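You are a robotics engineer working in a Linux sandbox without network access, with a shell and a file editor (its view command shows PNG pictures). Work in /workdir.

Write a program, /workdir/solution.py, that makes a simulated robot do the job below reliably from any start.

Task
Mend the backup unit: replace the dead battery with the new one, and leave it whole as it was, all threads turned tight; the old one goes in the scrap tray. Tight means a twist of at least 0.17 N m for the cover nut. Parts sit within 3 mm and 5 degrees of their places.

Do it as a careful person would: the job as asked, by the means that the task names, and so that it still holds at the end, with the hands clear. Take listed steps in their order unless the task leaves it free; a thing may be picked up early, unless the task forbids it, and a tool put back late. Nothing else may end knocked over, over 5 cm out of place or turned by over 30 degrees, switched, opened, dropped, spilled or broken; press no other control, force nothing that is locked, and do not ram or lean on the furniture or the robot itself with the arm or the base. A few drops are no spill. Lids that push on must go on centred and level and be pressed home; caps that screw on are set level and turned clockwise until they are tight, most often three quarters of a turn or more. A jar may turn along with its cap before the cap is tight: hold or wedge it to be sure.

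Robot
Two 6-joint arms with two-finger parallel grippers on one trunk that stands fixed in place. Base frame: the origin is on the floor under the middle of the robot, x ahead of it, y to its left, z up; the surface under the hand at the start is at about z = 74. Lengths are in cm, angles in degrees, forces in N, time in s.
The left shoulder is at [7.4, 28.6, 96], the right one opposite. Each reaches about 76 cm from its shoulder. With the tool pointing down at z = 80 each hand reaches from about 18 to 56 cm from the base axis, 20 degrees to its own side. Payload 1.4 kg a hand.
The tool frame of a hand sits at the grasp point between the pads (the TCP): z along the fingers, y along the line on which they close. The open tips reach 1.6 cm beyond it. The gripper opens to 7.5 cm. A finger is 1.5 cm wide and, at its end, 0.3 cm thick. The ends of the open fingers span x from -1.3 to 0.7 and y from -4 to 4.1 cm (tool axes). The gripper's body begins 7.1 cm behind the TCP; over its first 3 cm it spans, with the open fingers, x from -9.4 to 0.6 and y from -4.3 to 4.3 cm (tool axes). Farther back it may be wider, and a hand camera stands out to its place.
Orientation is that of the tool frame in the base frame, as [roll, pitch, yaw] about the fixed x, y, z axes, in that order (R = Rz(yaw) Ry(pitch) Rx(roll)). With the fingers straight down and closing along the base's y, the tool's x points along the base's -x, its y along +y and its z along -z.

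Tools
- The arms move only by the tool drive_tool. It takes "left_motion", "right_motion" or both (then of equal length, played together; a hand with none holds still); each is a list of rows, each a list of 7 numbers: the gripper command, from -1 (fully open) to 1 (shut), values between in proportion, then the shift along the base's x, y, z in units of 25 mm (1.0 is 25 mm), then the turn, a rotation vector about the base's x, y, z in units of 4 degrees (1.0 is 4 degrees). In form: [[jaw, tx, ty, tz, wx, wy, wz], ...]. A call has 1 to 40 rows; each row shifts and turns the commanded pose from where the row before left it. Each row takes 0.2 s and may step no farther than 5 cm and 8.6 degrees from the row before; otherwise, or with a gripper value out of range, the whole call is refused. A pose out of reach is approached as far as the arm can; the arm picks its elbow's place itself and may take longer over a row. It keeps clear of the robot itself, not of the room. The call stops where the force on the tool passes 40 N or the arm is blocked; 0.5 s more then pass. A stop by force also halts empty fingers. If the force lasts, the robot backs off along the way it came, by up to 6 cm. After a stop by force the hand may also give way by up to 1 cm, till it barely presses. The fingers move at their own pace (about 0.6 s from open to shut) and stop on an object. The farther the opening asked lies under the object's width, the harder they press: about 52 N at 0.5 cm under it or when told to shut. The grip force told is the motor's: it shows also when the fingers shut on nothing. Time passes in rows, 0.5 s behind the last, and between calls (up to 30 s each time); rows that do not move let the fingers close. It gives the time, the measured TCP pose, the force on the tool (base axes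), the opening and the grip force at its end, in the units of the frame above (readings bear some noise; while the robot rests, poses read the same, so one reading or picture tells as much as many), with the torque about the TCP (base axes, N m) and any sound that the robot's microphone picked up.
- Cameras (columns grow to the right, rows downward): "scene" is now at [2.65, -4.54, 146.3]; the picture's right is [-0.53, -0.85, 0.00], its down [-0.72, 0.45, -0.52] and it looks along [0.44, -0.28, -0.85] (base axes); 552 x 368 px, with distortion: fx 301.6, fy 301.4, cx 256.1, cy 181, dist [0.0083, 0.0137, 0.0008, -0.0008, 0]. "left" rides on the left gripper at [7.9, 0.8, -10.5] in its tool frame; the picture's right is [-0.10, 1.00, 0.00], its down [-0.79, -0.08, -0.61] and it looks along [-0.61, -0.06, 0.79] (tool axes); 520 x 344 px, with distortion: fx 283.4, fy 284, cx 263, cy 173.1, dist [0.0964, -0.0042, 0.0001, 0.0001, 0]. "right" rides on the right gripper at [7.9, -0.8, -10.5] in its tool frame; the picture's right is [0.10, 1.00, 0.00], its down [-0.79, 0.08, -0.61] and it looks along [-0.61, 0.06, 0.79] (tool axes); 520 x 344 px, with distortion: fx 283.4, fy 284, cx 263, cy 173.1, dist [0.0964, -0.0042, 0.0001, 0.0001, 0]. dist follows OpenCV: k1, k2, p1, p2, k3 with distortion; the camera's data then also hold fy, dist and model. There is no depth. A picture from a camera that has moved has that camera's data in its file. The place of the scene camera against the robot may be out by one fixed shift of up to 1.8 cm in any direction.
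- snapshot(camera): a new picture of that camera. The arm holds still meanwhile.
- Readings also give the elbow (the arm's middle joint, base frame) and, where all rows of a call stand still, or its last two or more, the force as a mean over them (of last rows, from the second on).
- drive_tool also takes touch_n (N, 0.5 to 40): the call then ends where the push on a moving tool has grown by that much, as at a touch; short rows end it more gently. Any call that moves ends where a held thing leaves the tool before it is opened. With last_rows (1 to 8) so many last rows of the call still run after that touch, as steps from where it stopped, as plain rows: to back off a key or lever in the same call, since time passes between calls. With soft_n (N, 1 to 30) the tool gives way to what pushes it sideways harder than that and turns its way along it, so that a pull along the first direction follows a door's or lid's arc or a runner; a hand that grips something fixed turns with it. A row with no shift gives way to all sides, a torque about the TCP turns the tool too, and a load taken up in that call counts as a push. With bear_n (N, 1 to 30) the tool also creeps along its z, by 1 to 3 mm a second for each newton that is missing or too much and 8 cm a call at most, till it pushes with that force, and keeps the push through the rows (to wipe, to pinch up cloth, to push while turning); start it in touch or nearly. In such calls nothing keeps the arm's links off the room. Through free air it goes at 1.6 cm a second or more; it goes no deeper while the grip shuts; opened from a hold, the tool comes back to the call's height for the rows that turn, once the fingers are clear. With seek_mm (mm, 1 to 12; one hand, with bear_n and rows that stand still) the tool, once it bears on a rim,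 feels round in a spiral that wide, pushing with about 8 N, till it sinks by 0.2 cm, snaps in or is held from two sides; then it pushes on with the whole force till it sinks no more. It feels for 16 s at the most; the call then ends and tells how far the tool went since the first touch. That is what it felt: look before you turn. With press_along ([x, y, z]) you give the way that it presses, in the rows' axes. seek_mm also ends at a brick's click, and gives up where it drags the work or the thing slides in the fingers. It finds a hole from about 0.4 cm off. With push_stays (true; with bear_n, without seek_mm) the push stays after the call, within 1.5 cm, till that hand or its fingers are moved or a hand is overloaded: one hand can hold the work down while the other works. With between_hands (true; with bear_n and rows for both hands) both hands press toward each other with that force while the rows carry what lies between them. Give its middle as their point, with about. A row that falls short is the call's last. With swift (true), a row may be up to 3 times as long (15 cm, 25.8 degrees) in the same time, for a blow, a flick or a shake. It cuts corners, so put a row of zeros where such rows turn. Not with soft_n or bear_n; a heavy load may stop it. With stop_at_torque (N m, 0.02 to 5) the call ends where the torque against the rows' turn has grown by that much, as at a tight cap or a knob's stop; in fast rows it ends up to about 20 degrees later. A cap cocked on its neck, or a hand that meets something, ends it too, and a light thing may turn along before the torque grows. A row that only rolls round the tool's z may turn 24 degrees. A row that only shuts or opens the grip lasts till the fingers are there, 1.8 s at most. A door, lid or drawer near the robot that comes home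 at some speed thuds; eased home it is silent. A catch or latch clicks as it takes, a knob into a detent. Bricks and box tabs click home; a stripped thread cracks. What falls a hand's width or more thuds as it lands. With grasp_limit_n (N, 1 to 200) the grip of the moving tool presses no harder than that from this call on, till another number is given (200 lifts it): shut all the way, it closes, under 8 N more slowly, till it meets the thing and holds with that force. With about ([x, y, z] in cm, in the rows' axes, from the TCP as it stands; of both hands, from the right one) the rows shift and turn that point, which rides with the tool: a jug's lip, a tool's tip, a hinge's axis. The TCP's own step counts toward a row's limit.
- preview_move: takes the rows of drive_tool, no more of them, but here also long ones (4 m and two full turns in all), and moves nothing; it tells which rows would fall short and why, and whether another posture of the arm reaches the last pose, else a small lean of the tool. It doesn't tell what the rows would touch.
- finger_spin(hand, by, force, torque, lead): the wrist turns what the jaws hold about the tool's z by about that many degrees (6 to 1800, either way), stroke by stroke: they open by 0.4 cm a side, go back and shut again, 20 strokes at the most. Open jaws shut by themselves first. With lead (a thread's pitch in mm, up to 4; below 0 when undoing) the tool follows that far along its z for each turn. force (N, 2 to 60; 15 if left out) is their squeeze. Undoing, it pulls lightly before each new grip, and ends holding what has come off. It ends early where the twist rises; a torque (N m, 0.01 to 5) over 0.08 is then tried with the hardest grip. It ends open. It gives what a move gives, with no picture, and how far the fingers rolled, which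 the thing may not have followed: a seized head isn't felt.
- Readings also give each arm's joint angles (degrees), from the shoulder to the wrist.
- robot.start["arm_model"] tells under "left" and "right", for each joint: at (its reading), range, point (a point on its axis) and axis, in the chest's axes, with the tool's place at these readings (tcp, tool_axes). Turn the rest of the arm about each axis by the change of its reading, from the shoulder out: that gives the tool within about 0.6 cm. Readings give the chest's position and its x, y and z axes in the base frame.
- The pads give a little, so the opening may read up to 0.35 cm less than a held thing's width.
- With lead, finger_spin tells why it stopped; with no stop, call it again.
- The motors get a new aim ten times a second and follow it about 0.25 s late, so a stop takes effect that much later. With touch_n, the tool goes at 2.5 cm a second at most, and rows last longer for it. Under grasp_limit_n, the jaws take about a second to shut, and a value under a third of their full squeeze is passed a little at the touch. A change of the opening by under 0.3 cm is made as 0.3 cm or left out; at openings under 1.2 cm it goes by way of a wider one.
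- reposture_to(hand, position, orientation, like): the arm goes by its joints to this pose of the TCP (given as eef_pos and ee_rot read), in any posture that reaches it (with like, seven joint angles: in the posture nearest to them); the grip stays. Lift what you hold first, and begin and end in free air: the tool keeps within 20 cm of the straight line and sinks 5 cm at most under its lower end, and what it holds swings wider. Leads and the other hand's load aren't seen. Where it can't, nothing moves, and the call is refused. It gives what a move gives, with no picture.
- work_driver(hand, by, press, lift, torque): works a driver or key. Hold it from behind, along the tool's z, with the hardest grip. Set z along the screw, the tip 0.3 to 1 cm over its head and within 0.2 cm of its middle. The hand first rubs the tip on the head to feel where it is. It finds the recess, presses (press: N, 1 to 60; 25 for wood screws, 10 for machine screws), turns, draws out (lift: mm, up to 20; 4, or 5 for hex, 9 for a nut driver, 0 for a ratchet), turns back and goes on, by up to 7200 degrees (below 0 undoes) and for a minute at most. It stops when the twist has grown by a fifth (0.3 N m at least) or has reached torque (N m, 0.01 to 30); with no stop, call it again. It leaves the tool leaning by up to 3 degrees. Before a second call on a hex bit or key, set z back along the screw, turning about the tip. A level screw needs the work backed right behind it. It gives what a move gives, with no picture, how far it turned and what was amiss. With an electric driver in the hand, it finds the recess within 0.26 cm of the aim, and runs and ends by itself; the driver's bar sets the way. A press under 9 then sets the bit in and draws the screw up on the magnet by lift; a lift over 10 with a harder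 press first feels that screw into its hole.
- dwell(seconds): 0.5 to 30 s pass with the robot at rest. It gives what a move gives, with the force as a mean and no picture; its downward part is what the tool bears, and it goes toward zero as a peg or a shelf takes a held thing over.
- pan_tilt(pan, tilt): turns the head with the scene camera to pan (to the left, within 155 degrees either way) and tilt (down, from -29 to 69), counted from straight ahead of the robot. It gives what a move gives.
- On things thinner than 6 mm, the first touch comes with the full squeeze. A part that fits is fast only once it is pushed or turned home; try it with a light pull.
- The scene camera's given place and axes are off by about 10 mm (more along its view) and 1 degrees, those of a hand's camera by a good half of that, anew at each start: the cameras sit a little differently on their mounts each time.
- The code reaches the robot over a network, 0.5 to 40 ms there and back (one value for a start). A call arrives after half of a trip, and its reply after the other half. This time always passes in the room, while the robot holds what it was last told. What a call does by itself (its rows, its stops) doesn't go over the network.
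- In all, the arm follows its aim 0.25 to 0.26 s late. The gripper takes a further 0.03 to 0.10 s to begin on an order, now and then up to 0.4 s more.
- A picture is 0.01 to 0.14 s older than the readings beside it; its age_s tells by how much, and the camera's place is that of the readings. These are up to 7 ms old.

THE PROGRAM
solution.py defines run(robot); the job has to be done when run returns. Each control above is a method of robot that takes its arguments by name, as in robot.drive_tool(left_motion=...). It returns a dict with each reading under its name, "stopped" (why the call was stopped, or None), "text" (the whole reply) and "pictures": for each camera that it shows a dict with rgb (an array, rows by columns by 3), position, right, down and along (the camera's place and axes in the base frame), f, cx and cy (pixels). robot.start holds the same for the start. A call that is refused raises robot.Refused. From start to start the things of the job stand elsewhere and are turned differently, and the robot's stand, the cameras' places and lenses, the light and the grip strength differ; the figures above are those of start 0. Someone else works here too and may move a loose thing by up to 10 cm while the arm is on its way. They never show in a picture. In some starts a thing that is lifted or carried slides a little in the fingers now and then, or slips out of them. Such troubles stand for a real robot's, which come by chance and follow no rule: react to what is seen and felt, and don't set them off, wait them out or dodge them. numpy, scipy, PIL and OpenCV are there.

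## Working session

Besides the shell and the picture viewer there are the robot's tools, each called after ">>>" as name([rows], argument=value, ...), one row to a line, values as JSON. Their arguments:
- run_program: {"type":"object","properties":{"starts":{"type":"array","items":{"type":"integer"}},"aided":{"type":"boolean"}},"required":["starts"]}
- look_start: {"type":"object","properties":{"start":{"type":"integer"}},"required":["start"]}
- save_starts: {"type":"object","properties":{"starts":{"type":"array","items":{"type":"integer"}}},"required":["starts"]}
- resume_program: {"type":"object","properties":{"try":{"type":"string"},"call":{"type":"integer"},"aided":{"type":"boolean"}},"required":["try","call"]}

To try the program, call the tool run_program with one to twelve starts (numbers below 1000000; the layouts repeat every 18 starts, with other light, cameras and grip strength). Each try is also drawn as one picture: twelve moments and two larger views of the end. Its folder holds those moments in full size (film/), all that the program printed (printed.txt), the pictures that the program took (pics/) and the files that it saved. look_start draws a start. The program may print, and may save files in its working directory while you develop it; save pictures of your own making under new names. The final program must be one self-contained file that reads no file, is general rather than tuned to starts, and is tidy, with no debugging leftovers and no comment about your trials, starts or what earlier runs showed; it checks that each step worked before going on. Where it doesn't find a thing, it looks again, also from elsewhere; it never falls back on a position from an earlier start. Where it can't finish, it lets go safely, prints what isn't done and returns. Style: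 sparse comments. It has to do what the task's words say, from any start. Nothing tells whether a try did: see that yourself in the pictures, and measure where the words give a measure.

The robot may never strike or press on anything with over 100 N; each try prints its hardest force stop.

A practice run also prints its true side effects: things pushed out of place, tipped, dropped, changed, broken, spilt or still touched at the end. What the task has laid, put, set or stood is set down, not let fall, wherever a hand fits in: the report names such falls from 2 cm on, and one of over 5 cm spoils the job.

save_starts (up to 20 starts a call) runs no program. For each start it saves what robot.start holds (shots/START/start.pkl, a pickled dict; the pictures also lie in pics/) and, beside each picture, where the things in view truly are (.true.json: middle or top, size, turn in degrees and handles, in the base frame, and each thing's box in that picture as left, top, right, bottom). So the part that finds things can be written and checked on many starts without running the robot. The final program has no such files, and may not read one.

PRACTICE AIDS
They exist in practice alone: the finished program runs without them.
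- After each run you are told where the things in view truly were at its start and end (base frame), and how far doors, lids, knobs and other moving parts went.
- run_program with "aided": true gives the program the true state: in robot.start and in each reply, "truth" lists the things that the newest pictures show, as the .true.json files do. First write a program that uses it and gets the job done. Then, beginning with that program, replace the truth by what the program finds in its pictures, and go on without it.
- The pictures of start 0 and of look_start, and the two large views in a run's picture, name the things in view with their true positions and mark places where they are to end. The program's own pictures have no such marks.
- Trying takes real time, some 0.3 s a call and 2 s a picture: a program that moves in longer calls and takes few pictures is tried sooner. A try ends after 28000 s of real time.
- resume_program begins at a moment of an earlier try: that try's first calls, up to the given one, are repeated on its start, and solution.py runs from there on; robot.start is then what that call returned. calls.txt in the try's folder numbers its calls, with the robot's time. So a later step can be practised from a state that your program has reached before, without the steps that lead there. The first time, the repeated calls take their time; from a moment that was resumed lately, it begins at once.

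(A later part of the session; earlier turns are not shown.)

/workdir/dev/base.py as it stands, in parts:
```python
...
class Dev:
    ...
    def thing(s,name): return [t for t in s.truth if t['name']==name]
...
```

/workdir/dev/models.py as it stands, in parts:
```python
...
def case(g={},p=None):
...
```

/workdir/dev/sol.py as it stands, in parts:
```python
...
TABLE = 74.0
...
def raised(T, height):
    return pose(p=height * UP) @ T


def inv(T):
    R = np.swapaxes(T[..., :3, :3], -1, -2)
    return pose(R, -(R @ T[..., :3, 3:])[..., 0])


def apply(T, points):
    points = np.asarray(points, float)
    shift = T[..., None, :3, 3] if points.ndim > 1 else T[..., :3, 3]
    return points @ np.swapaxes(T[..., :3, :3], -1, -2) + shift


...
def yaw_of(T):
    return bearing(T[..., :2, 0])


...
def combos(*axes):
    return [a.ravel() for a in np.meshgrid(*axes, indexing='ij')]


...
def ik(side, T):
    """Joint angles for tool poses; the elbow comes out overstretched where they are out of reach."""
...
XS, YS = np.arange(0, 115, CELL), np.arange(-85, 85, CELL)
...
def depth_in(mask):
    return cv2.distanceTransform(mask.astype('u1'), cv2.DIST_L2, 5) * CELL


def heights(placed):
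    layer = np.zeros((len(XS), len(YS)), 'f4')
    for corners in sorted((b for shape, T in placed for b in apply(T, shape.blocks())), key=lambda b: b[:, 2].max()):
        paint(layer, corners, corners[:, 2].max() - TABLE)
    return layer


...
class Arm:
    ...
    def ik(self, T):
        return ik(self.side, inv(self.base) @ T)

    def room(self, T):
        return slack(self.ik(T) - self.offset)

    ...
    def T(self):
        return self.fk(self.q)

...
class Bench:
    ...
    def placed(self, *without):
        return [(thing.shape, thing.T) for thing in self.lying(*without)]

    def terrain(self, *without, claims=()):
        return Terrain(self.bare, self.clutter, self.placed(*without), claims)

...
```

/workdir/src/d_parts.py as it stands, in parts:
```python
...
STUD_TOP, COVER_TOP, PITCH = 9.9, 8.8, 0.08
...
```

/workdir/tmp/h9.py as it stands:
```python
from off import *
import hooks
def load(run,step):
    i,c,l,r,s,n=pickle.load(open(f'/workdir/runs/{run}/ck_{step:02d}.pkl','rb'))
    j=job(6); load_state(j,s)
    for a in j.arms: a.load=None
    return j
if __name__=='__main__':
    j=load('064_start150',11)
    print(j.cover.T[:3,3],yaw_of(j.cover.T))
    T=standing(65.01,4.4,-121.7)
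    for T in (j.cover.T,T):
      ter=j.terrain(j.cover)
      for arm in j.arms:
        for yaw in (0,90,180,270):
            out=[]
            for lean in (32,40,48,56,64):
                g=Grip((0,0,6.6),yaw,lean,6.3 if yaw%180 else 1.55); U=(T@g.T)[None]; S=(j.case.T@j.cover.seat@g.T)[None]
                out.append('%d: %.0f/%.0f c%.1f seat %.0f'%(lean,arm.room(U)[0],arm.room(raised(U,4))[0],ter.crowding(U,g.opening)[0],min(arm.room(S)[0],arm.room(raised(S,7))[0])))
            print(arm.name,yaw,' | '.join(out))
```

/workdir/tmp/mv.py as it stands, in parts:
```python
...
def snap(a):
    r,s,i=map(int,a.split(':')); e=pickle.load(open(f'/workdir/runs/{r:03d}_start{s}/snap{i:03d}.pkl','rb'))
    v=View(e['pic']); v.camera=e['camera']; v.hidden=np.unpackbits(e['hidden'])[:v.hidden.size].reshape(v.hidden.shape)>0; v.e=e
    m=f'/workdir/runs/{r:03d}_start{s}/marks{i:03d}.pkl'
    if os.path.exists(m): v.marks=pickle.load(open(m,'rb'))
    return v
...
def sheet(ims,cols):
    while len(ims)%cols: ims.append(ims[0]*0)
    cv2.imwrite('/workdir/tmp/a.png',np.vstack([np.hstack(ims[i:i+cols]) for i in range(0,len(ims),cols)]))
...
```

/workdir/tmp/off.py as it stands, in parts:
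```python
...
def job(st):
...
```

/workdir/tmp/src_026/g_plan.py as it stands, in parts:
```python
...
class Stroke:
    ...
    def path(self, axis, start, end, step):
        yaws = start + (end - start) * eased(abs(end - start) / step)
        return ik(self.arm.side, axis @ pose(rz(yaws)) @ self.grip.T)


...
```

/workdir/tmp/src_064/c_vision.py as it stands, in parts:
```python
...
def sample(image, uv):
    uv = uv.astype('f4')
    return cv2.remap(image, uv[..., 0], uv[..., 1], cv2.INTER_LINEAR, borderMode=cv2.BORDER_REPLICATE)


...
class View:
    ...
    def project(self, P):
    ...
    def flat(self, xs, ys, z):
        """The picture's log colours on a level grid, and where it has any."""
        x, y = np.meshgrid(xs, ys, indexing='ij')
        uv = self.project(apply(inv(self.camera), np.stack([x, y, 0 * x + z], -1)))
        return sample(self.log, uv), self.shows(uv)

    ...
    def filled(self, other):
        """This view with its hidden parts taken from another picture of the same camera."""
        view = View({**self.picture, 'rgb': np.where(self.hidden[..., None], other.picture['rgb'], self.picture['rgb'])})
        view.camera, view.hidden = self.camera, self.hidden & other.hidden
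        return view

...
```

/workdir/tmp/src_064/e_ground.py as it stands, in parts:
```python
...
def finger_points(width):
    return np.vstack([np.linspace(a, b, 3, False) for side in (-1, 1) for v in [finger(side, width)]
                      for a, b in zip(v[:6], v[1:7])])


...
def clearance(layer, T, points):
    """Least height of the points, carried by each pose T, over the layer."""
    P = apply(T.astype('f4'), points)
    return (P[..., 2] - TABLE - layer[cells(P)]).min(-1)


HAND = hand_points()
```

```bash
cd /workdir; cat src/e_ground.py; cd tmp; cat > h11.py <<'EOF'
from h9 import *
import sys
def table(j,thing,yaws,leans,z,w):
    ter=j.terrain(thing); T=thing.T
    print(thing.name,T[:3,3],yaw_of(T))
    for arm in j.arms:
        for yaw in yaws:
            out=[]
            for g in thing.grips:
                if g.lean in leans and abs((np.degrees(np.arctan2(-g.T[0,1],g.T[1,1]))-yaw+180)%360-180)<1:
                    U=(T@g.T)[None]; S=(j.case.T@thing.seat@g.T)[None]
                    if arm.room(U)[0]>-5: out.append('%d: %.0f/%.0f cl%.1f f%.1f seat %.0f cl%.1f'%(g.lean,arm.room(U)[0],arm.room(raised(U,4))[0],clearance(ter.wide,U,HAND)[0],clearance(ter.tight,U,finger_points(g.opening+1))[0],min(arm.room(S)[0],arm.room(raised(S,7))[0]),clearance(ter.wide,S,HAND)[0]))
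            if out: print(arm.name,yaw,' | '.join(out))
j=load('066_start156',10); table(j,j.bar,(0,90,180,270),(24,32,40,48,56),0,0)
j=load('066_start158',11); table(j,j.cover,(0,90,180,270),(24,32,40,48,56),0,0)
EOF
python h11.py
```

```text
# ---------------------------------------------------------------- the ground and what stands on it

CELL = 0.5
XS, YS = np.arange(0, 115, CELL), np.arange(-85, 85, CELL)
SURFACE_TINTS = [((-0.21, -0.14), 0.08), ((0.04, -0.07), 0.06), ((0.21, -0.39), 0.085)]  # log red, blue over green


def cells(P):
    return (np.round((P[..., 0] - XS[0]) / CELL).astype(int).clip(0, len(XS) - 1),
            np.round((P[..., 1] - YS[0]) / CELL).astype(int).clip(0, len(YS) - 1))


def paint(layer, points, value):
    cv2.fillConvexPoly(layer, cv2.convexHull(np.transpose(cells(points)[::-1]).astype('i4')), float(value))


def grown(layer, radius):
    size = 2 * round(radius / CELL) + 1
    return cv2.dilate(layer, cv2.getStructuringElement(cv2.MORPH_ELLIPSE, (size, size)))


def depth_in(mask):
    return cv2.distanceTransform(mask.astype('u1'), cv2.DIST_L2, 5) * CELL


def heights(placed):
    layer = np.zeros((len(XS), len(YS)), 'f4')
    for corners in sorted((b for shape, T in placed for b in apply(T, shape.blocks())), key=lambda b: b[:, 2].max()):
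        paint(layer, corners, corners[:, 2].max() - TABLE)
    return layer


def closed(mask, radius):
    return depth_in(depth_in(~mask) <= radius) > radius


def bare_ground(view, placed):
    """Where the picture shows bare table top, and how high the unknown things behind it may be."""
    def covered(points):
        eye, layer = view.camera[:3, 3], np.zeros(shown.shape, 'u1')
        for P in points:
            paint(layer, np.vstack([P[P[:, 2] < TABLE + 12], eye + (P - eye) * (eye[2] - TABLE) / (eye[2] - P[:, 2:])]), 1)
        return grown(layer, 1.5) > 0

    colour, shown = view.flat(XS, YS, TABLE)
    colour = cv2.GaussianBlur(colour, (0, 0), 0.8)
    known = covered([apply(T, shape.blocks().reshape(-1, 3)) for shape, T in placed])
    plain = (norm(np.dstack(np.gradient(colour, axis=(0, 1)))) < 0.08) & shown & ~known
    tint = cv2.GaussianBlur(colour[..., ::2] - colour[..., 1:2], (0, 0), 1.5)

    def surfaces(cast):
        mat, bench, wood = (plain & (norm(tint - cast - t) < spread) for t, spread in SURFACE_TINTS)
        return mat, bench & (colour[..., 1] > np.percentile(colour[shown, 1], 95) - 0.5), wood

    steps = np.arange(-0.1, 0.11, 0.025)
    mat, bench, wood = max(map(surfaces, np.transpose(combos(steps, steps))),
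                           key=lambda s: 2 * s[0].sum() + s[1].sum() + s[2].sum())
    # Paper looks like the bench: keep only wide stretches, and keep off the rim of what lies behind them.
    bench, wood = (~closed(~(closed(m, 1.1) | known), 3.4) for m in (bench, wood))
    bare = closed(mat | bench | wood | known, 2.1)
    labels = cv2.connectedComponents(bare.astype('u1'))[1]
    bare &= np.isin(labels, labels[known])
    if (bare & ~known).sum() * CELL ** 2 < 500:
        raise Trouble('the bench is not seen')
    grid = np.stack(np.meshgrid(XS, YS, indexing='ij'), -1)
    behind = np.any([bare[cells(grid * k)] for k in np.arange(0.3, 0.95, 0.02)], 0)
    clutter = behind & shown & ~bare
    clutter |= bench & ~known & (depth_in(depth_in(clutter) < 3) < 6.5)
    return bare & ~clutter, np.minimum(1.4 * depth_in(clutter), 27)


def hand_points():
    """Points on the outside of the gripper's body, the camera and the wrist, in tool axes."""
    body = np.transpose(combos(np.linspace(-9.4, 0.6, 6), np.linspace(-4.3, 4.3, 5), (-7.1, -10)))
    camera = [(x, y, z) for x, z in ((6.3, -10), (7.9, -10), (9.7, -11.2), (10.3, -12.6)) for y in (-2.2, 0, 2.2)]
    bracket = np.transpose(combos((2, 4), (-1.5, 1.5), (-12,)))
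    angle, z = combos(np.radians(range(0, 360, 45)), (-14, -18, -22, -26))
    return np.vstack([body, camera, bracket, np.c_[4.5 * np.cos(angle) - 4.4, 4.5 * np.sin(angle), z]])


def finger_points(width):
    return np.vstack([np.linspace(a, b, 3, False) for side in (-1, 1) for v in [finger(side, width)]
                      for a, b in zip(v[:6], v[1:7])])


def hand_with_fingers(width):
    return np.vstack([HAND, finger_points(width)])


def clearance(layer, T, points):
    """Least height of the points, carried by each pose T, over the layer."""
    P = apply(T.astype('f4'), points)
    return (P[..., 2] - TABLE - layer[cells(P)]).min(-1)


HAND = hand_points()


clamp bar [66.16 35.17 74.  ] -90.3572049133758
left 90 32: 1/-9 cl2.0 f1.5 seat 29 cl9.3 | 40: 33/31 cl0.0 f1.6 seat 33 cl9.6 | 48: 48/48 cl-2.0 f1.7 seat 37 cl8.5 | 56: 57/59 cl-4.1 f1.8 seat 33 cl6.7
cover [74.13 30.64 74.  ] -89.72162094312966
left 90 56: 28/26 cl0.8 f5.9 seat 57 cl7.4
```

```bash
cd /workdir; grep -v -E "snap|travel|calibration|offset" runs/066_start157/log.txt | awk '!/ see new battery/ || NR<60' | cut -c1-170 | sed -n 8,100p
```

```text
17 15 spot scrap tray 0.62 (array([ 63.15, -22.73,  74.03]), np.float64(88.0)) err [   3.15   -1.02    0.03 -179.65]
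42 80 head error [ 1.66 -0.57  0.  ]
44 84 see scrap tray 0.40 fit 0.66 219 like 0.64 [-1.56 -0.07  0.06 -0.13  0.03 -0.38] err [ -0.07  -0.54   0.06 179.97]
47 93 see new battery 0.40 fit 0.86 403 like 0.79 [-0.6  -0.46  0.16  0.37  0.47 -2.29] err [ 0.22 -0.54  0.16  0.95]
47 93 === STEP 1 bring the new battery within reach cpu 15
47 93 route new battery NONE
47 93 route new battery NONE
47 93 push right [63.89 -4.09 78.27] [67.31 -5.21 78.27] [ 30.  60.  85. -20.  96. -85.] expect [71.06 -0.77] -98.53
51 108 see new battery 0.40 fit 0.76 234 like 0.70 [-0.2   0.15  0.02 -0.09  0.32 -0.74] err [ 0.01 -0.36  0.02  0.21]
53 112 pushed 8.06 [-0.25 -0.23 -0.25 -0.39  0.69 -0.26] [-5.5 -2.7  9.4]
54 114 pushed [ 3.92 -0.89] 1.20 [ 0.02 -0.46 -0.29] [-10.   -3.4   9.6]
55 114 see new battery 0.40 fit 0.59 180 like 0.73 [ 0.31 -0.29 -0.28 -0.36  0.29  1.71] err [-0.22 -0.51 -0.28 -0.1 ]
55 114 see new battery 1.50 fit 0.60 183 like 0.73 [ 0.34 -0.25 -0.3  -0.36  0.32  1.73] err [-0.19 -0.47 -0.3  -0.08]
56 116 pushed [ 3.84 -0.95] 2.40 [ 0.09 -0.55 -0.27] [-8.3 -1.4  7.8]
57 116 see new battery 0.40 fit 0.59 280 like 0.72 [ 0.36 -0.11 -0.24 -0.18  0.46  0.32] err [-0.17 -0.54 -0.24 -0.68]
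57 116 see new battery 1.50 fit 0.66 283 like 0.72 [ 0.35 -0.11 -0.26 -0.33  0.67  0.29] err [-0.17 -0.53 -0.26 -0.72]
58 118 pushed [ 3.88 -0.98] 3.07 [ 0.06 -0.52 -0.26] [-9.4 -2.3  8.4]
59 118 see new battery 0.40 fit 0.71 324 like 0.72 [ 0.22  0.07 -0.28 -0.05  0.24  0.64] err [-0.1  -0.43 -0.28  0.42]
64 126 see new battery 0.40 fit 0.81 418 like 0.79 [0.3  0.14 0.07 0.24 0.74 0.4 ] err [ 0.23 -0.3   0.07 -0.19]
64 126 pushed to [71.19 -0.69] -102.19
64 126 route new battery NONE
64 126 route new battery NONE
64 126 push right [67.18 -4.84 78.27] [63.58 -4.7  78.27] [ 29.  66.  73. -13.  99. -83.] expect [68.54 -1.15] -119.57
67 131 see new battery 0.40 fit 0.72 367 like 0.70 [-0.21 -0.19  0.12 -0.39  0.15 -0.53] err [-0.01 -0.46  0.12 -0.72]
69 134 pushed 8.06 [-0.39 -0.04 -0.42 -0.24  0.92 -0.35] [-8.6 -6.2 11.7]
70 136 pushed [ 3.73 -1.15] 0.70 [-0.18 -0.07 -0.44] [6.2 2.  3.3]
71 136 see new battery 0.40 fit 0.65 329 like 0.72 [-0.25  0.11 -0.31  0.    0.13  0.32] err [-0.3  -0.32 -0.31 -0.11]
72 138 pushed [ 3.77 -1.06] 1.48 [-0.17 -0.06 -0.42] [7.8 2.5 4.6]
73 138 see new battery 0.40 fit 0.67 324 like 0.72 [-0.09  0.01 -0.3  -0.04  0.24 -0.26] err [-0.26 -0.27 -0.3  -0.08]
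74 140 pushed [ 3.81 -1.19] 2.14 [-0.22 -0.07 -0.45] [6.4 1.5 3.7]
75 140 see new battery 0.40 fit 0.62 271 like 0.73 [-0.13 -0.08 -0.32 -0.06  0.63 -1.12] err [-0.34 -0.23 -0.32  0.45]
76 141 pushed [ 3.81 -1.25] 2.74 [-0.2  -0.12 -0.48] [7.1 2.5 4.5]
77 141 see new battery 0.40 fit 0.70 227 like 0.73 [-0.06  0.01 -0.4  -0.24  0.37 -0.24] err [-0.33 -0.21 -0.4   0.45]
78 143 pushed [ 3.88 -1.31] 3.28 [-0.2  -0.16 -0.48] [6.4 1.6 3.1]
79 143 see new battery 0.40 fit 0.71 201 like 0.73 [-0.05  0.   -0.41 -0.29  0.26 -0.41] err [-0.28 -0.18 -0.41  0.43]
84 150 see new battery 0.40 fit 0.85 414 like 0.80 [ 0.44 -0.18  0.01 -0.01  0.21 -0.55] err [ 0.16 -0.37  0.01 -0.12]
84 150 pushed to [69.25 -1.37] -115.12
84 150 route new battery NONE
84 150 route new battery NONE
84 150 push right [64.64 -5.39 78.27] [67.91 -3.87 78.27] [ 28.  60.  86. -21.  92. -88.] expect [71.94  0.52] -104.45
87 158 see new battery 0.40 fit 0.77 226 like 0.68 [-0.18  0.03  0.04 -0.04  0.2  -0.39] err [-0.03 -0.34  0.04 -0.51]
89 162 pushed 9.17 [-0.18 -0.16 -0.27 -0.34  0.72 -0.18] [-5.4 -2.6 10.8]
90 164 pushed [ 3.81 -0.88] 1.20 [-0.03  0.13 -0.29] [-4.9 -1.5  8.4]
91 164 see new battery 0.40 fit 0.69 178 like 0.72 [ 0.34  0.09 -0.26 -0.25  0.12  0.14] err [-0.23 -0.4  -0.26  0.64]
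92 166 pushed [ 3.68 -0.92] 2.40 [-0.01  0.07 -0.3 ] [-7.8 -3.7  9. ]
93 166 see new battery 0.40 fit 0.61 180 like 0.72 [ 0.34 -0.   -0.25 -0.31  0.11 -0.39] err [-0.35 -0.39 -0.25  0.75]
94 169 pushed [ 3.57 -0.95] 3.60 [-0.03  0.02 -0.27] [-7.1 -3.   8.4]
95 169 see new battery 0.40 fit 0.65 176 like 0.72 [ 0.45  0.08 -0.23 -0.21  0.25 -0.88] err [-0.27 -0.42 -0.23  0.32]
101 184 see new battery 0.40 fit 0.75 298 like 0.67 [ 0.09 -0.03  0.34 -0.27  0.53 -1.26] err [-0.17 -0.44  0.34 -0.94]
101 184 pushed to [72.31  0.24] -110.94
101 184 route new battery NONE
101 184 route new battery NONE
101 184 push right [70.07 -5.37 78.27] [66.51 -5.94 78.27] [  19.   69.   65.   -6.   65. -108.] expect [69.88 -0.65] -129.10
108 205 pushed 8.50 [-0.25 -0.13 -0.32 -0.18  0.93  0.02] [-2.8 -2.6  9. ]
109 207 STOPPED stopped in row 6 (right hand): the arm was blocked (hand on something outside); the commanded pose is now the measured one
109 207 pushed [3.8  0.62] 0.75 [ 0.39 -0.02  0.52] [-1.2 -0.4  0. ]
111 209 pushed [3.85 1.06] 1.45 [-0.   -0.21 -0.39] [12.   2.4  2.1]
113 211 pushed [4.14 0.73] 1.87 [-0.05 -0.21 -0.46] [7.9 2.4 4.1]
115 213 pushed [4.16 0.67] 2.26 [ 0.05 -0.17 -0.46] [7.  2.  4.6]
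117 215 STOPPED stopped in row 6 (right hand): the arm was blocked (hand on something outside); the commanded pose is now the measured one
117 215 pushed [4.17 0.65] 2.64 [ 0.6  -0.03  0.49] [-1.4 -1.1  0.2]
119 218 pushed [3.96 0.87] 3.22 [ 0.09 -0.11 -0.36] [7.2 1.6 3.3]
125 226 pushed to [71.07 -0.12] -121.88
125 226 route new battery NONE
125 226 route new battery NONE
125 226 push left [69.75  3.9  78.27] [73.35  3.78 78.27] [ 29.  74.  57.  -4. 104. -80.] expect [73.64  0.3 ] -140.04
131 242 pushed 8.50 [-0.2   0.04 -0.31 -0.09  0.52 -0.  ] [-11.    6.7  10.4]
132 244 pushed [-3.54 -0.98] 1.01 [ 0.1  -0.18 -0.28] [-9.1  2.8  7.8]
134 247 pushed [-3.45 -0.95] 2.11 [-0.04 -0.16 -0.28] [-9.3  2.8  8.4]
136 251 pushed [-3.4  -0.94] 3.26 [-0.03 -0.19 -0.29] [-10.4   2.7   7.2]
143 266 pushed to [73.97  0.18] -134.77
143 266 route new battery NONE
143 266 route new battery NONE
143 266 push right [68.52 -2.92 78.27] [65.56 -0.87 78.27] [ 28.  69.  67. -11.  92. -88.] expect [71.49  1.23] -152.15
149 277 pushed 8.06 [-0.33 -0.1  -0.25 -0.35  1.02  0.03] [-6.  -3.7  9.2]
150 278 pushed [ 3.88 -0.95] 0.67 [-0.24 -0.08 -0.34] [7.2 0.8 4.4]
152 280 pushed [ 3.87 -0.89] 1.35 [-0.2  -0.18 -0.36] [8.2 0.5 2.4]
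154 282 pushed [ 3.89 -0.95] 2.01 [-0.04 -0.24 -0.38] [ 5.4 -0.1  3.1]
156 284 pushed [ 3.86 -0.97] 2.71 [-0.16 -0.18 -0.4 ] [6.2 0.  3.4]
158 286 pushed [ 3.92 -0.98] 3.34 [-0.23 -0.17 -0.37] [7.5 1.2 3.7]
165 300 pushed to [72.19  0.61] -149.77
165 300 route new battery NONE
165 300 route new battery NONE
165 300 push right [67.04 -2.8  78.27] [68.29 -6.18 78.27] [ 30.  67.  70. -12.  98. -84.] expect [72.58 -2.06] -132.38
171 319 pushed 8.06 [ 0.05  0.15  0.07  0.35 -0.34 -0.3 ] [-3.9 -2.6  8.1]
172 321 pushed [3.49 0.72] 1.06 [ 0.13 -0.21  0.02] [5.7 6.4 4.1]
179 336 pushed to [72.07  0.56] -147.80
179 336 route new battery NONE
179 336 route new battery NONE
179 336 push right [67.04 -3.02 78.27] [70.22 -4.7  78.27] [ 30.  67.  72. -13.  96. -85.] expect [74.23 -0.36] -127.91
185 355 pushed 8.50 [ 0.02 -0.2   0.07  0.06  0.06 -0.63] [-5.6 -3.8 10.4]
186 356 pushed [3.69 1.01] 0.84 [ 0.29 -0.56  0.1 ] [-3.   1.2  7.7]
193 372 pushed to [72.47  0.36] -145.52
```

View /workdir/runs/066_start157/film.png

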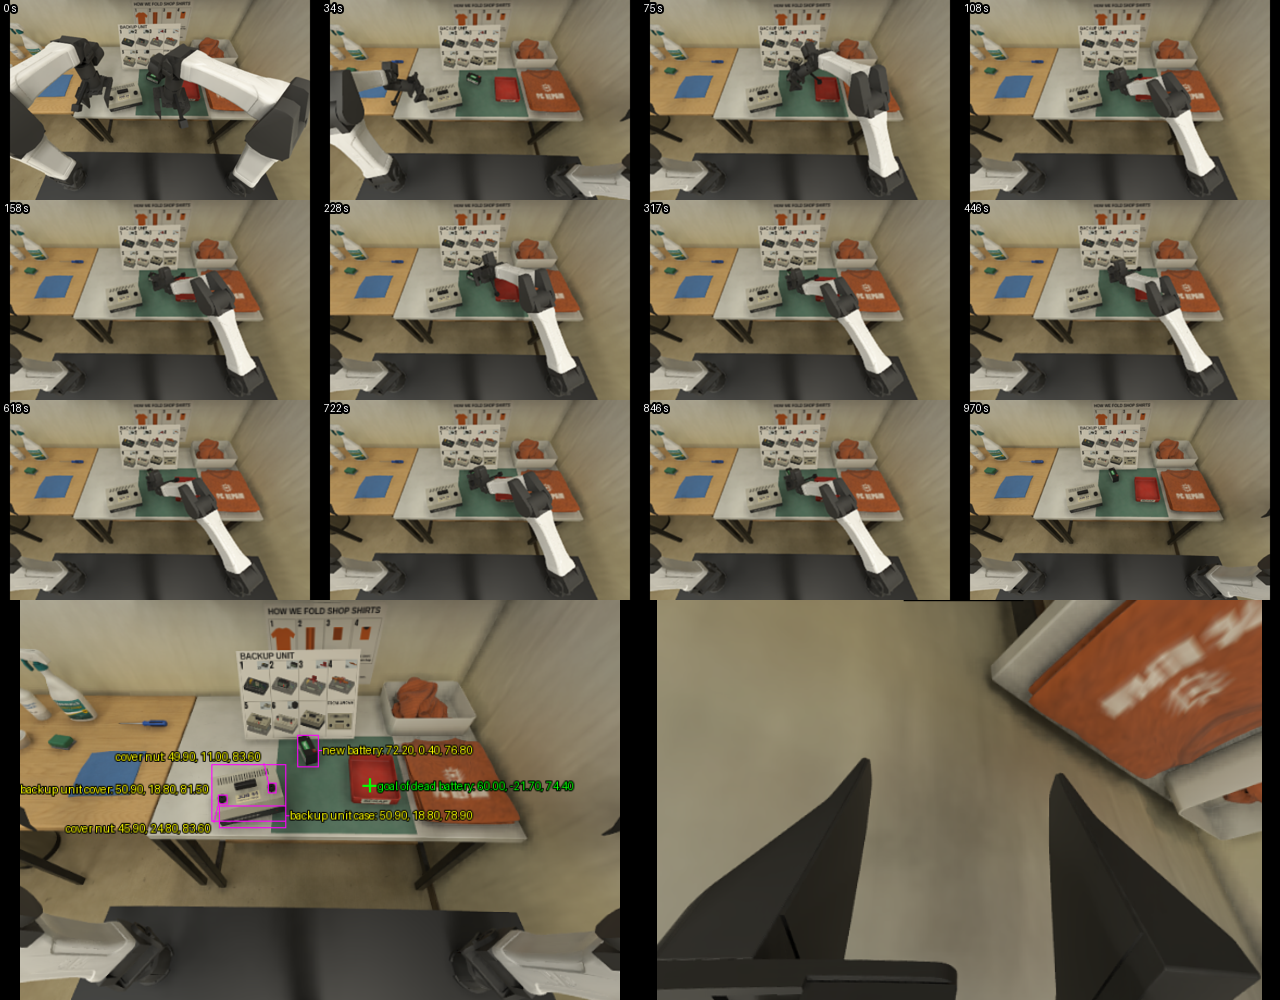

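```bash
cd /workdir/tmp; cat > h12.py <<'EOF'
from h9 import *
import sys
def table(j,thing):
    ter=j.terrain(thing); T=thing.T
    print(thing.name,T[:3,3],yaw_of(T),'offsets',j.arms[0].offset,j.arms[1].offset)
    rows=[]
    for arm in j.arms:
        for g in thing.grips:
            U=(T@g.T)[None]; room=min(arm.room(U)[0],arm.room(raised(U,4))[0])
            if room>-6: rows.append((room,'%s x%.0f yaw%.0f lean%d skew%d room %.0f cl%.1f tight%.1f f%.1f'%(arm.name[0],g.T[0,3],np.degrees(np.arctan2(-g.T[0,1],g.T[1,1])),g.lean,g.skew,room,clearance(ter.wide,U,HAND)[0],clearance(ter.tight,U,HAND)[0],clearance(ter.tight,U,finger_points(g.opening+1))[0]),arm.ik(U)[0].round()))
    for r in sorted(rows,key=lambda r:-r[0])[:8]: print('  ',r[1],r[2])
def pic(j):
    ter=j.terrain(); im=np.dstack([j.bare*120,heights(j.placed())*25,j.clutter*9]).clip(0,255).astype('u1')
    return cv2.resize(im[::-1,::-1][20:190,70:270],None,fx=2,fy=2,interpolation=0)
if __name__=='__main__':
  ims=[]
  for run in sys.argv[1:]:
    j=load(run,1); table(j,j.new); ims.append(pic(j))
  sheet(ims,3)
EOF
python h12.py 066_start157 061_start139 066_start169 064_start151 061_start133; grep -h " route new" ../runs/061_start139/log.txt | head -2
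```

```text
new battery [68.7  -0.32 74.  ] -118.05339183294343 offsets [-0.    0.22 -0.11  2.47  0.54  2.66] [-0.3   0.12 -0.07  1.92 -0.9  -4.46]
   r x3 yaw180 lean60 skew0 room 23 cl-1.9 tight-1.9 f3.8 [ 17.  75.  45.   8.  52. -26.]
   r x3 yaw180 lean40 skew24 room 23 cl1.5 tight1.5 f1.2 [ 25.  72.  47.  16.  82. -42.]
   r x2 yaw180 lean60 skew0 room 13 cl-1.9 tight-1.9 f3.8 [ 18.  80.  36.  13.  52. -25.]
   r x3 yaw180 lean55 skew0 room 8 cl-0.6 tight-0.6 f3.7 [ 17.  80.  33.  21.  55. -29.]
new battery [68.64 -0.26 74.  ] -118.41560320295372 offsets [ 0.    0.26 -0.02  2.3   0.46  2.53] [-0.41  0.05 -0.05  1.98 -0.86 -4.44]
   r x3 yaw180 lean60 skew0 room 23 cl-1.9 tight-1.9 f3.8 [ 17.  75.  46.   8.  52. -26.]
   r x3 yaw180 lean40 skew24 room 23 cl1.5 tight1.5 f1.2 [ 25.  72.  47.  16.  82. -42.]
   r x2 yaw180 lean60 skew0 room 13 cl-1.9 tight-1.9 f3.8 [ 18.  80.  36.  12.  53. -25.]
   r x3 yaw180 lean55 skew0 room 9 cl-0.6 tight-0.6 f3.7 [ 17.  79.  34.  21.  55. -29.]
new battery [74.19 11.37 74.  ] -46.74445368782903 offsets [ 0.01  0.35  0.51 -0.91  0.14 -4.55] [ 0.14  0.09 -0.08  5.19  0.61  0.43]
   l x-3 yaw-0 lean60 skew0 room 15 cl-5.1 tight-3.7 f2.4 [  7.  80.  38.   9.  56. -22.]
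   l x-3 yaw-0 lean40 skew24 room -1 cl1.2 tight2.6 f-0.3 [ 15.  83.  27.  25.  86. -38.]
new battery [74.16 11.47 74.  ] -46.70401443146568 offsets [ 0.01  0.4   0.5  -0.91  0.12 -4.58] [ 0.11  0.13 -0.08  5.11  0.64  0.59]
   l x-3 yaw-0 lean60 skew0 room 15 cl1.6 tight2.3 f3.8 [  7.  80.  38.   9.  56. -22.]
   l x-3 yaw-0 lean40 skew24 room 0 cl5.0 tight5.7 f1.2 [ 15.  82.  28.  25.  86. -38.]
new battery [74.36 11.49 74.  ] -46.914385338009865 offsets [ 0.02  0.3   0.5  -0.85  0.07 -4.66] [ 0.07  0.13 -0.15  5.07  0.58  0.61]
   l x-3 yaw-0 lean60 skew0 room 12 cl0.2 tight2.3 f3.8 [  7.  81.  36.  10.  56. -22.]
46 88 route new battery r x3.0 yaw180 lean40/24 ->(48,-4,-90) c23.7 ; l x0.0 yaw-0 lean20/0 ->(49,18,-74) c23.7
54 101 route new battery r x2.8 yaw180 lean40/24 ->(48,-4,-75) c8.1 ; l x0.0 yaw-0 lean20/0 ->(49,18,-74) c8.1
```

View /workdir/tmp/a.png

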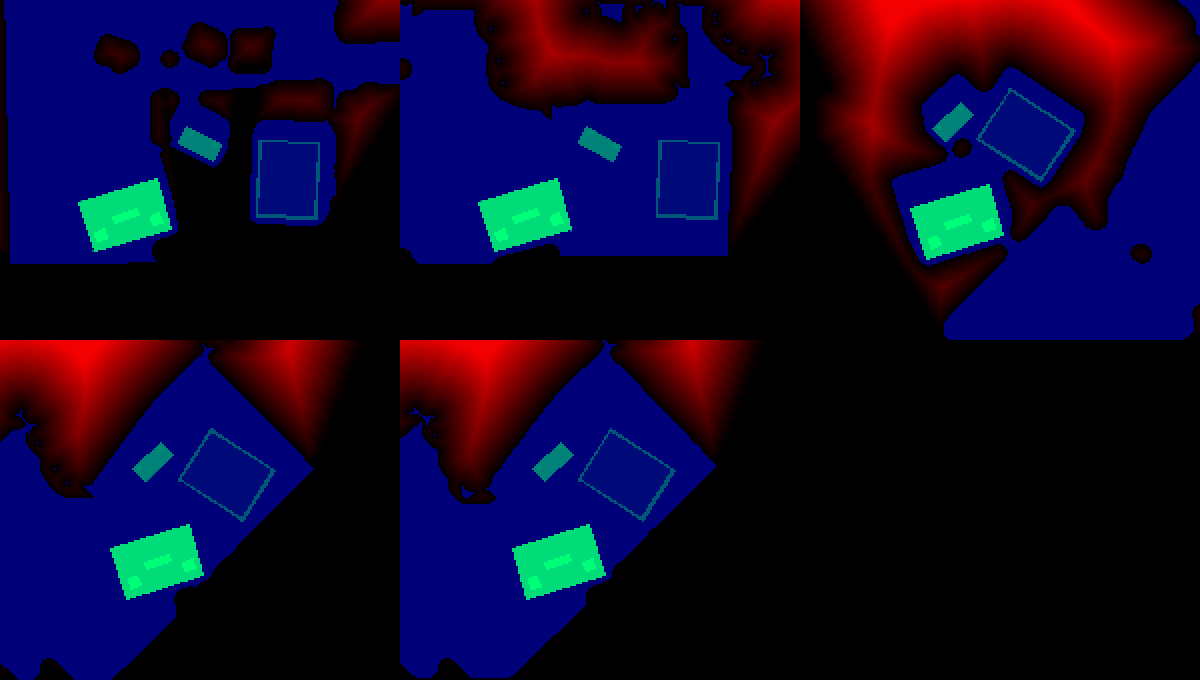

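```bash
cd /workdir/tmp; for r in 066_start157 061_start139 066_start169 064_start151; do grep -m3 "scene" ../runs/$r/log.txt | tr '\n' ' '; echo; done; python mv.py 2 1.1 66:157:5 61:139:5 66:169:5 64:151:5; grep -n "def flat" -A16 ../src/c_vision.py; sed -n 1,110p ../src/c_vision.py | grep -n "class View" -A60 | head -80; ls ../shots | tr '\n' ' '
```

```text
2 1 snap 0 scene 17 15 snap 1 scene 
2 1 snap 0 scene 17 16 snap 1 scene 295 547 snap 47 scene 
2 1 snap 0 scene 17 15 snap 1 scene 
2 1 snap 0 scene 17 15 snap 1 scene 302 541 snap 43 scene 
262:    def flat(self, xs, ys, z):
263-        """The picture's log colours on a level grid, and where it has any."""
264-        x, y = np.meshgrid(xs, ys, indexing='ij')
265-        uv = self.project(apply(inv(self.camera), np.stack([x, y, 0 * x + z], -1)))
266-        return sample(self.log, uv), self.shows(uv)
267-
268-    def likeness(self, shape, T, others=(), alone=False):
269-        """How well the picture's colours agree with the shape's, 1 at best; alone: beyond what the others explain."""
270-        scene = [(s, inv(self.camera) @ U) for s, U in [(shape, T), *others]]
271-        P = apply(scene[0][1], shape.blocks().reshape(-1, 3))
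272-        P = P[:, :2] / np.maximum(P[:, 2:], 1)
273-        low, high = np.maximum(P.min(0), -1), np.minimum(P.max(0), 1)
274-        x, y = np.meshgrid(*np.linspace(low - 0.12 * (high - low), high + 0.12 * (high - low), 60).T)
275-        rays = unit(np.stack([x, y, 0 * x + 1], -1))
276-        _, colour, face = cast(scene, rays.reshape(-1, 3))
277-        uv = self.project(rays)
278-        use = cv2.dilate(((face >= 0) & (face < 3000)).reshape(60, 60).astype('u1'), np.ones((9, 9))) > 0
110:class View:
0 1 10 11 12 13 14 15 16 17 2 3 32 4 5 50 6 7 8 9 
```

View /workdir/tmp/a.png

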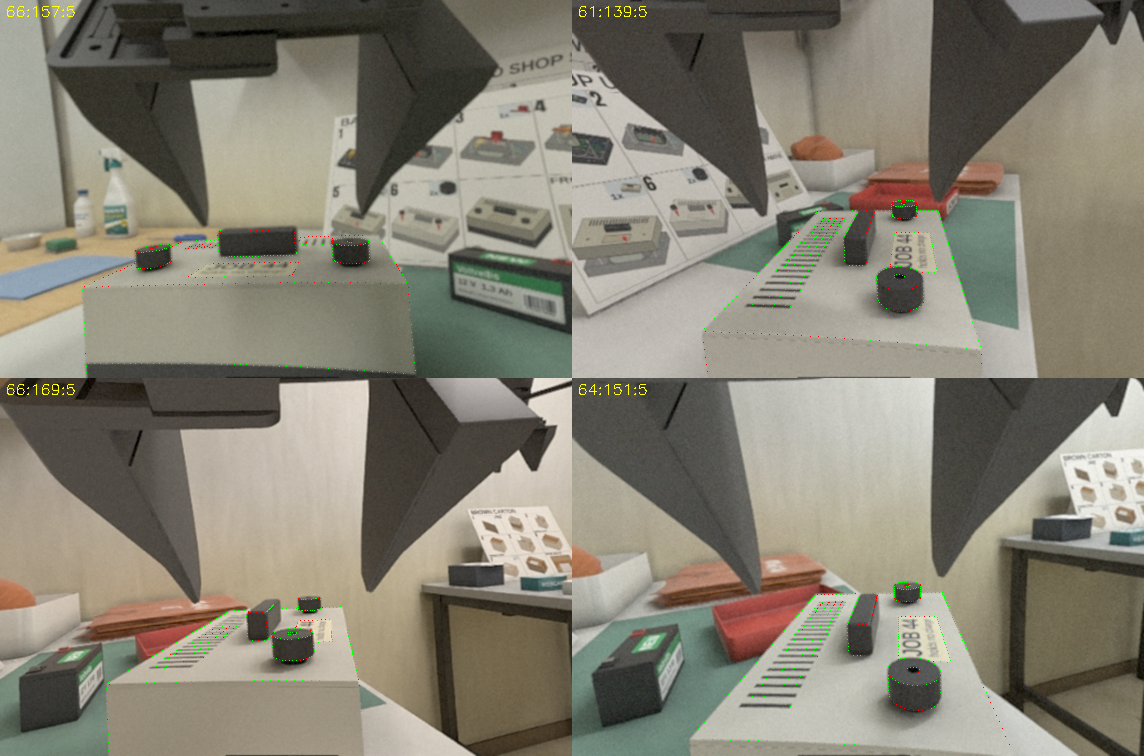

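```bash
cd /workdir/tmp; python mv.py 2 1.1 66:157:1 61:139:1 66:169:1 64:151:1; sed -n 110,175p ../src/c_vision.py; ls -d ../runs/*/snap001.pkl | wc -l
```

```text
class View:
    """A picture and the pose of its camera. Public methods take poses in the base frame."""

    def __init__(self, picture):
        self.picture = picture
        self.camera = pose(np.array([picture['right'], picture['down'], picture['along']]).T, picture['position'])
        rgb = picture['rgb'].astype('f4')
        self.smooth, self.log = cv2.GaussianBlur(rgb, (0, 0), 0.7), np.log(rgb + 15)
        self.hidden = np.zeros(rgb.shape[:2], bool)

    def project(self, P):
        p = self.picture
        z = np.maximum(P[..., 2], 1e-3)
        x, y = np.clip(P[..., 0] / z, -2, 2), np.clip(P[..., 1] / z, -2, 2)
        k1, k2, p1, p2, k3 = p['dist']
        r = np.minimum(x * x + y * y, 4)
        g = 1 + r * (k1 + r * (k2 + r * k3))
        return np.stack([(x * g + 2 * p1 * x * y + p2 * (r + 2 * x * x)) * p['f'] + p['cx'],
                         (y * g + p1 * (r + 2 * y * y) + 2 * p2 * x * y) * p['fy'] + p['cy']], -1)

    def shows(self, uv):
        rows, columns = self.hidden.shape
        u, v = np.moveaxis(np.round(uv).astype(int), -1, 0)
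        inside = (u > 3) & (u < columns - 4) & (v > 3) & (v < rows - 4)
        return inside & ~self.hidden[v.clip(0, rows - 1), u.clip(0, columns - 1)]

    def _outline(self, scene, frame):
        shape, T = scene[0]
        E, R = shape.edges, T[:3, :3]
        P, along, outward = apply(T, E[:, :3]), E[:, 3:6] @ R.T, E[:, 6:9] @ R.T
        N = unit(np.cross(P, along))
        facing = (N * outward).sum(1)
        N[facing < 0] *= -1
        corner, rim = np.abs(E[:, 6:9]).sum(1) > 1.9, np.abs(facing) >= 0.999
        P = P + np.where((corner & ~rim)[:, None], unit(outward), N) * E[:, 9:10]
        seen = (P[:, 2] > 2) & self.shows(self.project(P)) & (np.abs((unit(P) * along).sum(1)) < 0.97)
        P, N, E, blunt = P[seen], N[seen], E[seen], (corner & rim)[seen]
        distance = norm(P)
        offset = N * (0.7 * distance / self.picture['f'] + 0.45 * E[:, 9] * blunt)[:, None]
        (d0, c0, f0), (d1, c1, f1) = cast(scene, unit(P - offset)), cast(scene, unit(P + offset))
        room = 0.25 + E[:, 9] + 0.008 * distance
        own = np.where(d0 < d1, f0, f1) < 3000
        keep = (f0 != f1) & (np.abs(np.minimum(d0, d1) - distance) < room)
        keep &= own | (np.abs(np.maximum(d0, d1) - distance) < room)
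        keep &= (f0 % 3 != f1 % 3) | (np.abs(d0 - d1) > 0.3) | (c0 != c1).any(1)
        step = c1 - c0
        for inner, outer, sign in ((c0, c1, 1), (c1, c0, -1)):
            hue, open_air = inner - inner.mean(1, keepdims=True), np.isnan(outer[:, 0])
            step[open_air & (inner.max(1) < 90)] = 60 * sign
            vivid = open_air & (hue.max(1) > 40)
            step[vivid] = -sign * hue[vivid]
        step = np.nan_to_num(step)
        faint = norm(step) < 25
        step[faint] = 0
        weight = E[:, 10] * np.where(faint, 0.4, 1)
        along, R = E[keep, 3:6] @ R.T, frame[:3, :3]
        return Outline(apply(inv(frame), P[keep]), along @ R, N[keep] @ R, unit(step[keep]), weight[keep])

    def _normals(self, outline, T):
        uv = self.project(apply(T, outline.points))
        t = unit(self.project(apply(T, outline.points + 0.02 * outline.along)) - uv)
        n = np.c_[-t[:, 1], t[:, 0]]
        out = self.project(apply(T, outline.points + 0.02 * outline.outward)) - uv
        return uv, n * np.sign((out * n).sum(1))[:, None]

    def _edges(self, outline, T, reach):
147
```

View /workdir/tmp/a.png

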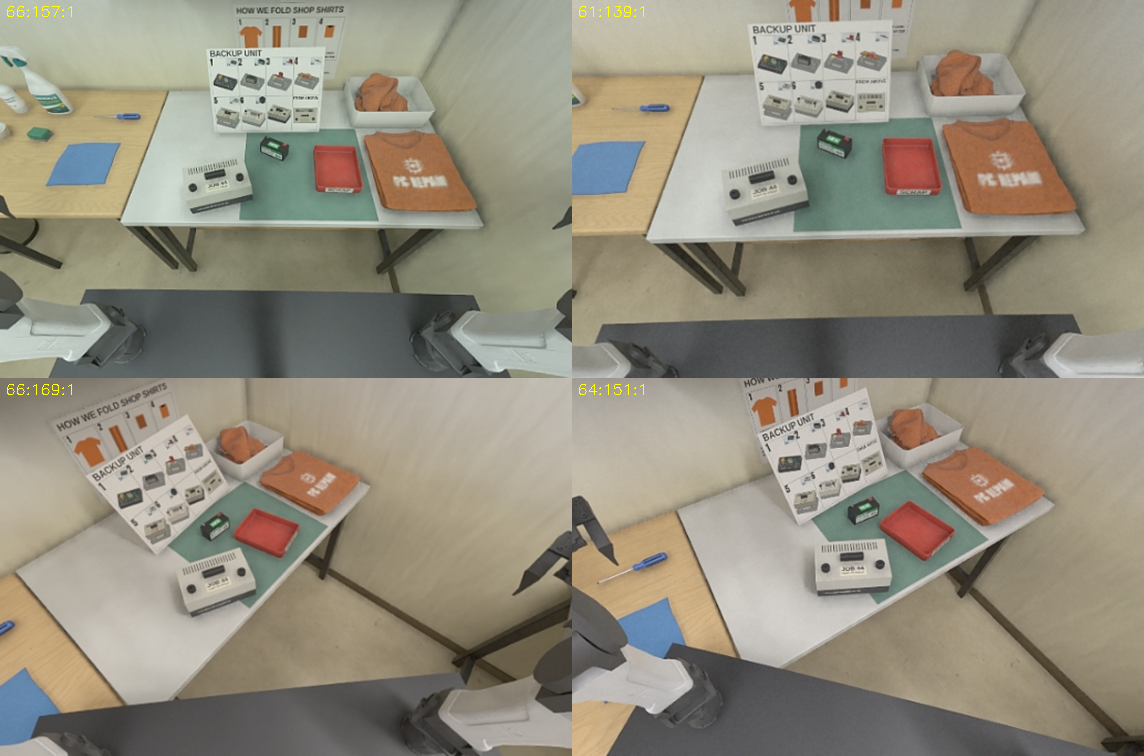

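```bash
cd /workdir/tmp; grep -n "def filled" -A12 ../src/c_vision.py; cat > g1.py <<'EOF'
from off import *
def data():
    seen={}
    for f in sorted(glob.glob('/workdir/runs/*/ck_01.pkl')):
        d=os.path.dirname(f); r,st=map(int,os.path.basename(d).split('_start'))
        if not os.path.exists(d+'/snap001.pkl') or r<20: continue
        seen[st]=(r,d)
    for st,(r,d) in sorted(seen.items()):
        s=pickle.load(open(d+'/ck_01.pkl','rb'))[4]
        try: v=snap(f'{r}:{st}:1'); b=snap(f'{r}:{st}:0')
        except Exception as e: continue
        if v.e['cam']!='scene' or b.e['cam']!='scene' or 'head_error' not in s: continue
        v=v.filled(b); v.camera[:3,3]-=s['head_error']
        j=job(st%18)
        for t,dd in zip(j.things,s['_things']): t.T=dd['T']
        yield st,v,j
if __name__=='__main__':
  for st,v,j in data():
    colour,shown=v.flat(XS,YS,TABLE); colour=cv2.GaussianBlur(colour,(0,0),.8); tint=cv2.GaussianBlur(colour[...,::2]-colour[...,1:2],(0,0),1.5)
    P=apply(j.case.T,np.transpose(combos(np.linspace(-9,9,19),np.linspace(-1.5,2,5),[COVER_TOP]))); P=P[np.abs(np.transpose(combos(np.linspace(-9,9,19),np.linspace(-1.5,2,5)))[:,0])>4.5]
    c=np.median(sample(v.log,v.project(apply(inv(v.camera),P))[None])[0],0)
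    near=(depth_in(heights(j.placed())==0)<12)&shown&(heights(j.placed())==0)
    t=tint[near]; mat=t[(t[:,0]<c[0]-c[1]-.12)&(np.abs(t[:,1]-(c[2]-c[1]))<.12)]; 
    g=colour[near][:,1]; bench=t[(g>c[1]-.05)&(np.abs(t[:,0]-(c[0]-c[1]))<.08)&(t[:,1]-(c[2]-c[1])>0)]
    ct=c[::2]-c[1]
    print(st,st%18,'cover',ct,'mat',np.median(mat,0)-ct,'bench',np.median(bench,0)-ct if len(bench) else None, '%.2f'%(np.median(g[(g>c[1]-.05)])-c[1]))
EOF
python g1.py > g1.txt; wc -l g1.txt; awk 'NR%3==0 || /^(157|169) /' g1.txt | head -45
```

```text
346:    def filled(self, other):
347-        """This view with its hidden parts taken from another picture of the same camera."""
348-        view = View({**self.picture, 'rgb': np.where(self.hidden[..., None], other.picture['rgb'], self.picture['rgb'])})
349-        view.camera, view.hidden = self.camera, self.hidden & other.hidden
350-        return view
351-
352-    def hide_fingers(self, width, mount):
353-        mask = np.zeros(self.hidden.shape, 'u1')
354-        patches = [[[0.6, -6.5, -6.25], [0.6, 0, -6.25], [0.6, 6.5, -6.25], [0, 5, -9.5], [0, -5, -9.5]]]
355-        for side in (-1, 1):
356-            v, y = finger(side, width), side * width / 2
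357-            patches += [[*v, [-7, y, -6]], [*v[3:8], [0.6, y, -6.5]]]
358-        for patch in patches:
82 g1.txt
8 8 cover [ 0.08 -0.14] mat [-0.24 -0.01] bench [-0.    0.06] 0.13
18 0 cover [ 0.05 -0.09] mat [-0.27 -0.05] bench [-0.01  0.02] 0.01
22 4 cover [ 0.02 -0.06] mat [-0.25 -0.04] bench [-0.01  0.02] 0.05
28 10 cover [ 0.05 -0.15] mat [-0.25 -0.03] bench [-0.01  0.04] 0.11
32 14 cover [ 0.04 -0.15] mat [-0.26 -0.05] bench [-0.01  0.03] 0.07
36 0 cover [ 0.01 -0.05] mat [-0.26 -0.04] bench [-0.01  0.02] 0.02
42 6 cover [ 0.01 -0.11] mat [-0.25 -0.03] bench [-0.    0.03] 0.03
47 11 cover [ 0.02 -0.1 ] mat [-0.26 -0.05] bench [-0.01  0.03] 0.01
51 15 cover [ 0.02 -0.06] mat [-0.26 -0.04] bench [-0.01  0.03] 0.08
58 4 cover [ 0.03 -0.1 ] mat [-0.26 -0.04] bench [-0.01  0.02] 0.04
67 13 cover [ 0.04 -0.08] mat [-0.26 -0.04] bench [-0.01  0.03] 0.08
78 6 cover [-0.   -0.04] mat [-0.26 -0.04] bench [-0.01  0.03] 0.05
112 4 cover [ 0.01 -0.1 ] mat [-0.25 -0.05] bench [-0.    0.02] 0.06
115 7 cover [-0.   -0.09] mat [-0.24 -0.05] bench [-0.01  0.03] 0.02
119 11 cover [ 0.02 -0.11] mat [-0.25 -0.04] bench [-0.    0.03] 0.01
130 4 cover [ 0.03 -0.11] mat [-0.25 -0.04] bench [-0.01  0.03] 0.04
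134 8 cover [ 0.05 -0.07] mat [-0.25 -0.02] bench [-0.01  0.04] 0.14
137 11 cover [ 0.01 -0.08] mat [-0.25 -0.04] bench [-0.01  0.03] 0.02
140 14 cover [ 0.04 -0.14] mat [-0.25 -0.04] bench [-0.01  0.03] 0.08
143 17 cover [ 0.04 -0.12] mat [-0.26 -0.04] bench [-0.01  0.03] 0.06
146 2 cover [ 0.   -0.06] mat [-0.26 -0.04] bench [-0.01  0.03] 0.11
149 5 cover [ 0.04 -0.04] mat [-0.26 -0.05] bench [-0.01  0.02] 0.00
152 8 cover [ 0.05 -0.11] mat [-0.25 -0.02] bench [-0.01  0.05] 0.12
155 11 cover [ 0.03 -0.15] mat [-0.26 -0.05] bench [-0.01  0.02] 0.01
157 13 cover [-0.06 -0.1 ] mat [-0.26 -0.04] bench [-0.01  0.04] 0.07
158 14 cover [ 0.09 -0.11] mat [-0.25 -0.04] bench [-0.01  0.03] 0.09
161 17 cover [ 0.06 -0.12] mat [-0.26 -0.04] bench [-0.01  0.03] 0.06
168 6 cover [ 0.1  -0.13] mat [-0.26 -0.04] bench [-0.01  0.03] 0.04
169 7 cover [ 0.04 -0.09] mat [-0.24 -0.04] bench [-0.01  0.03] 0.02
```

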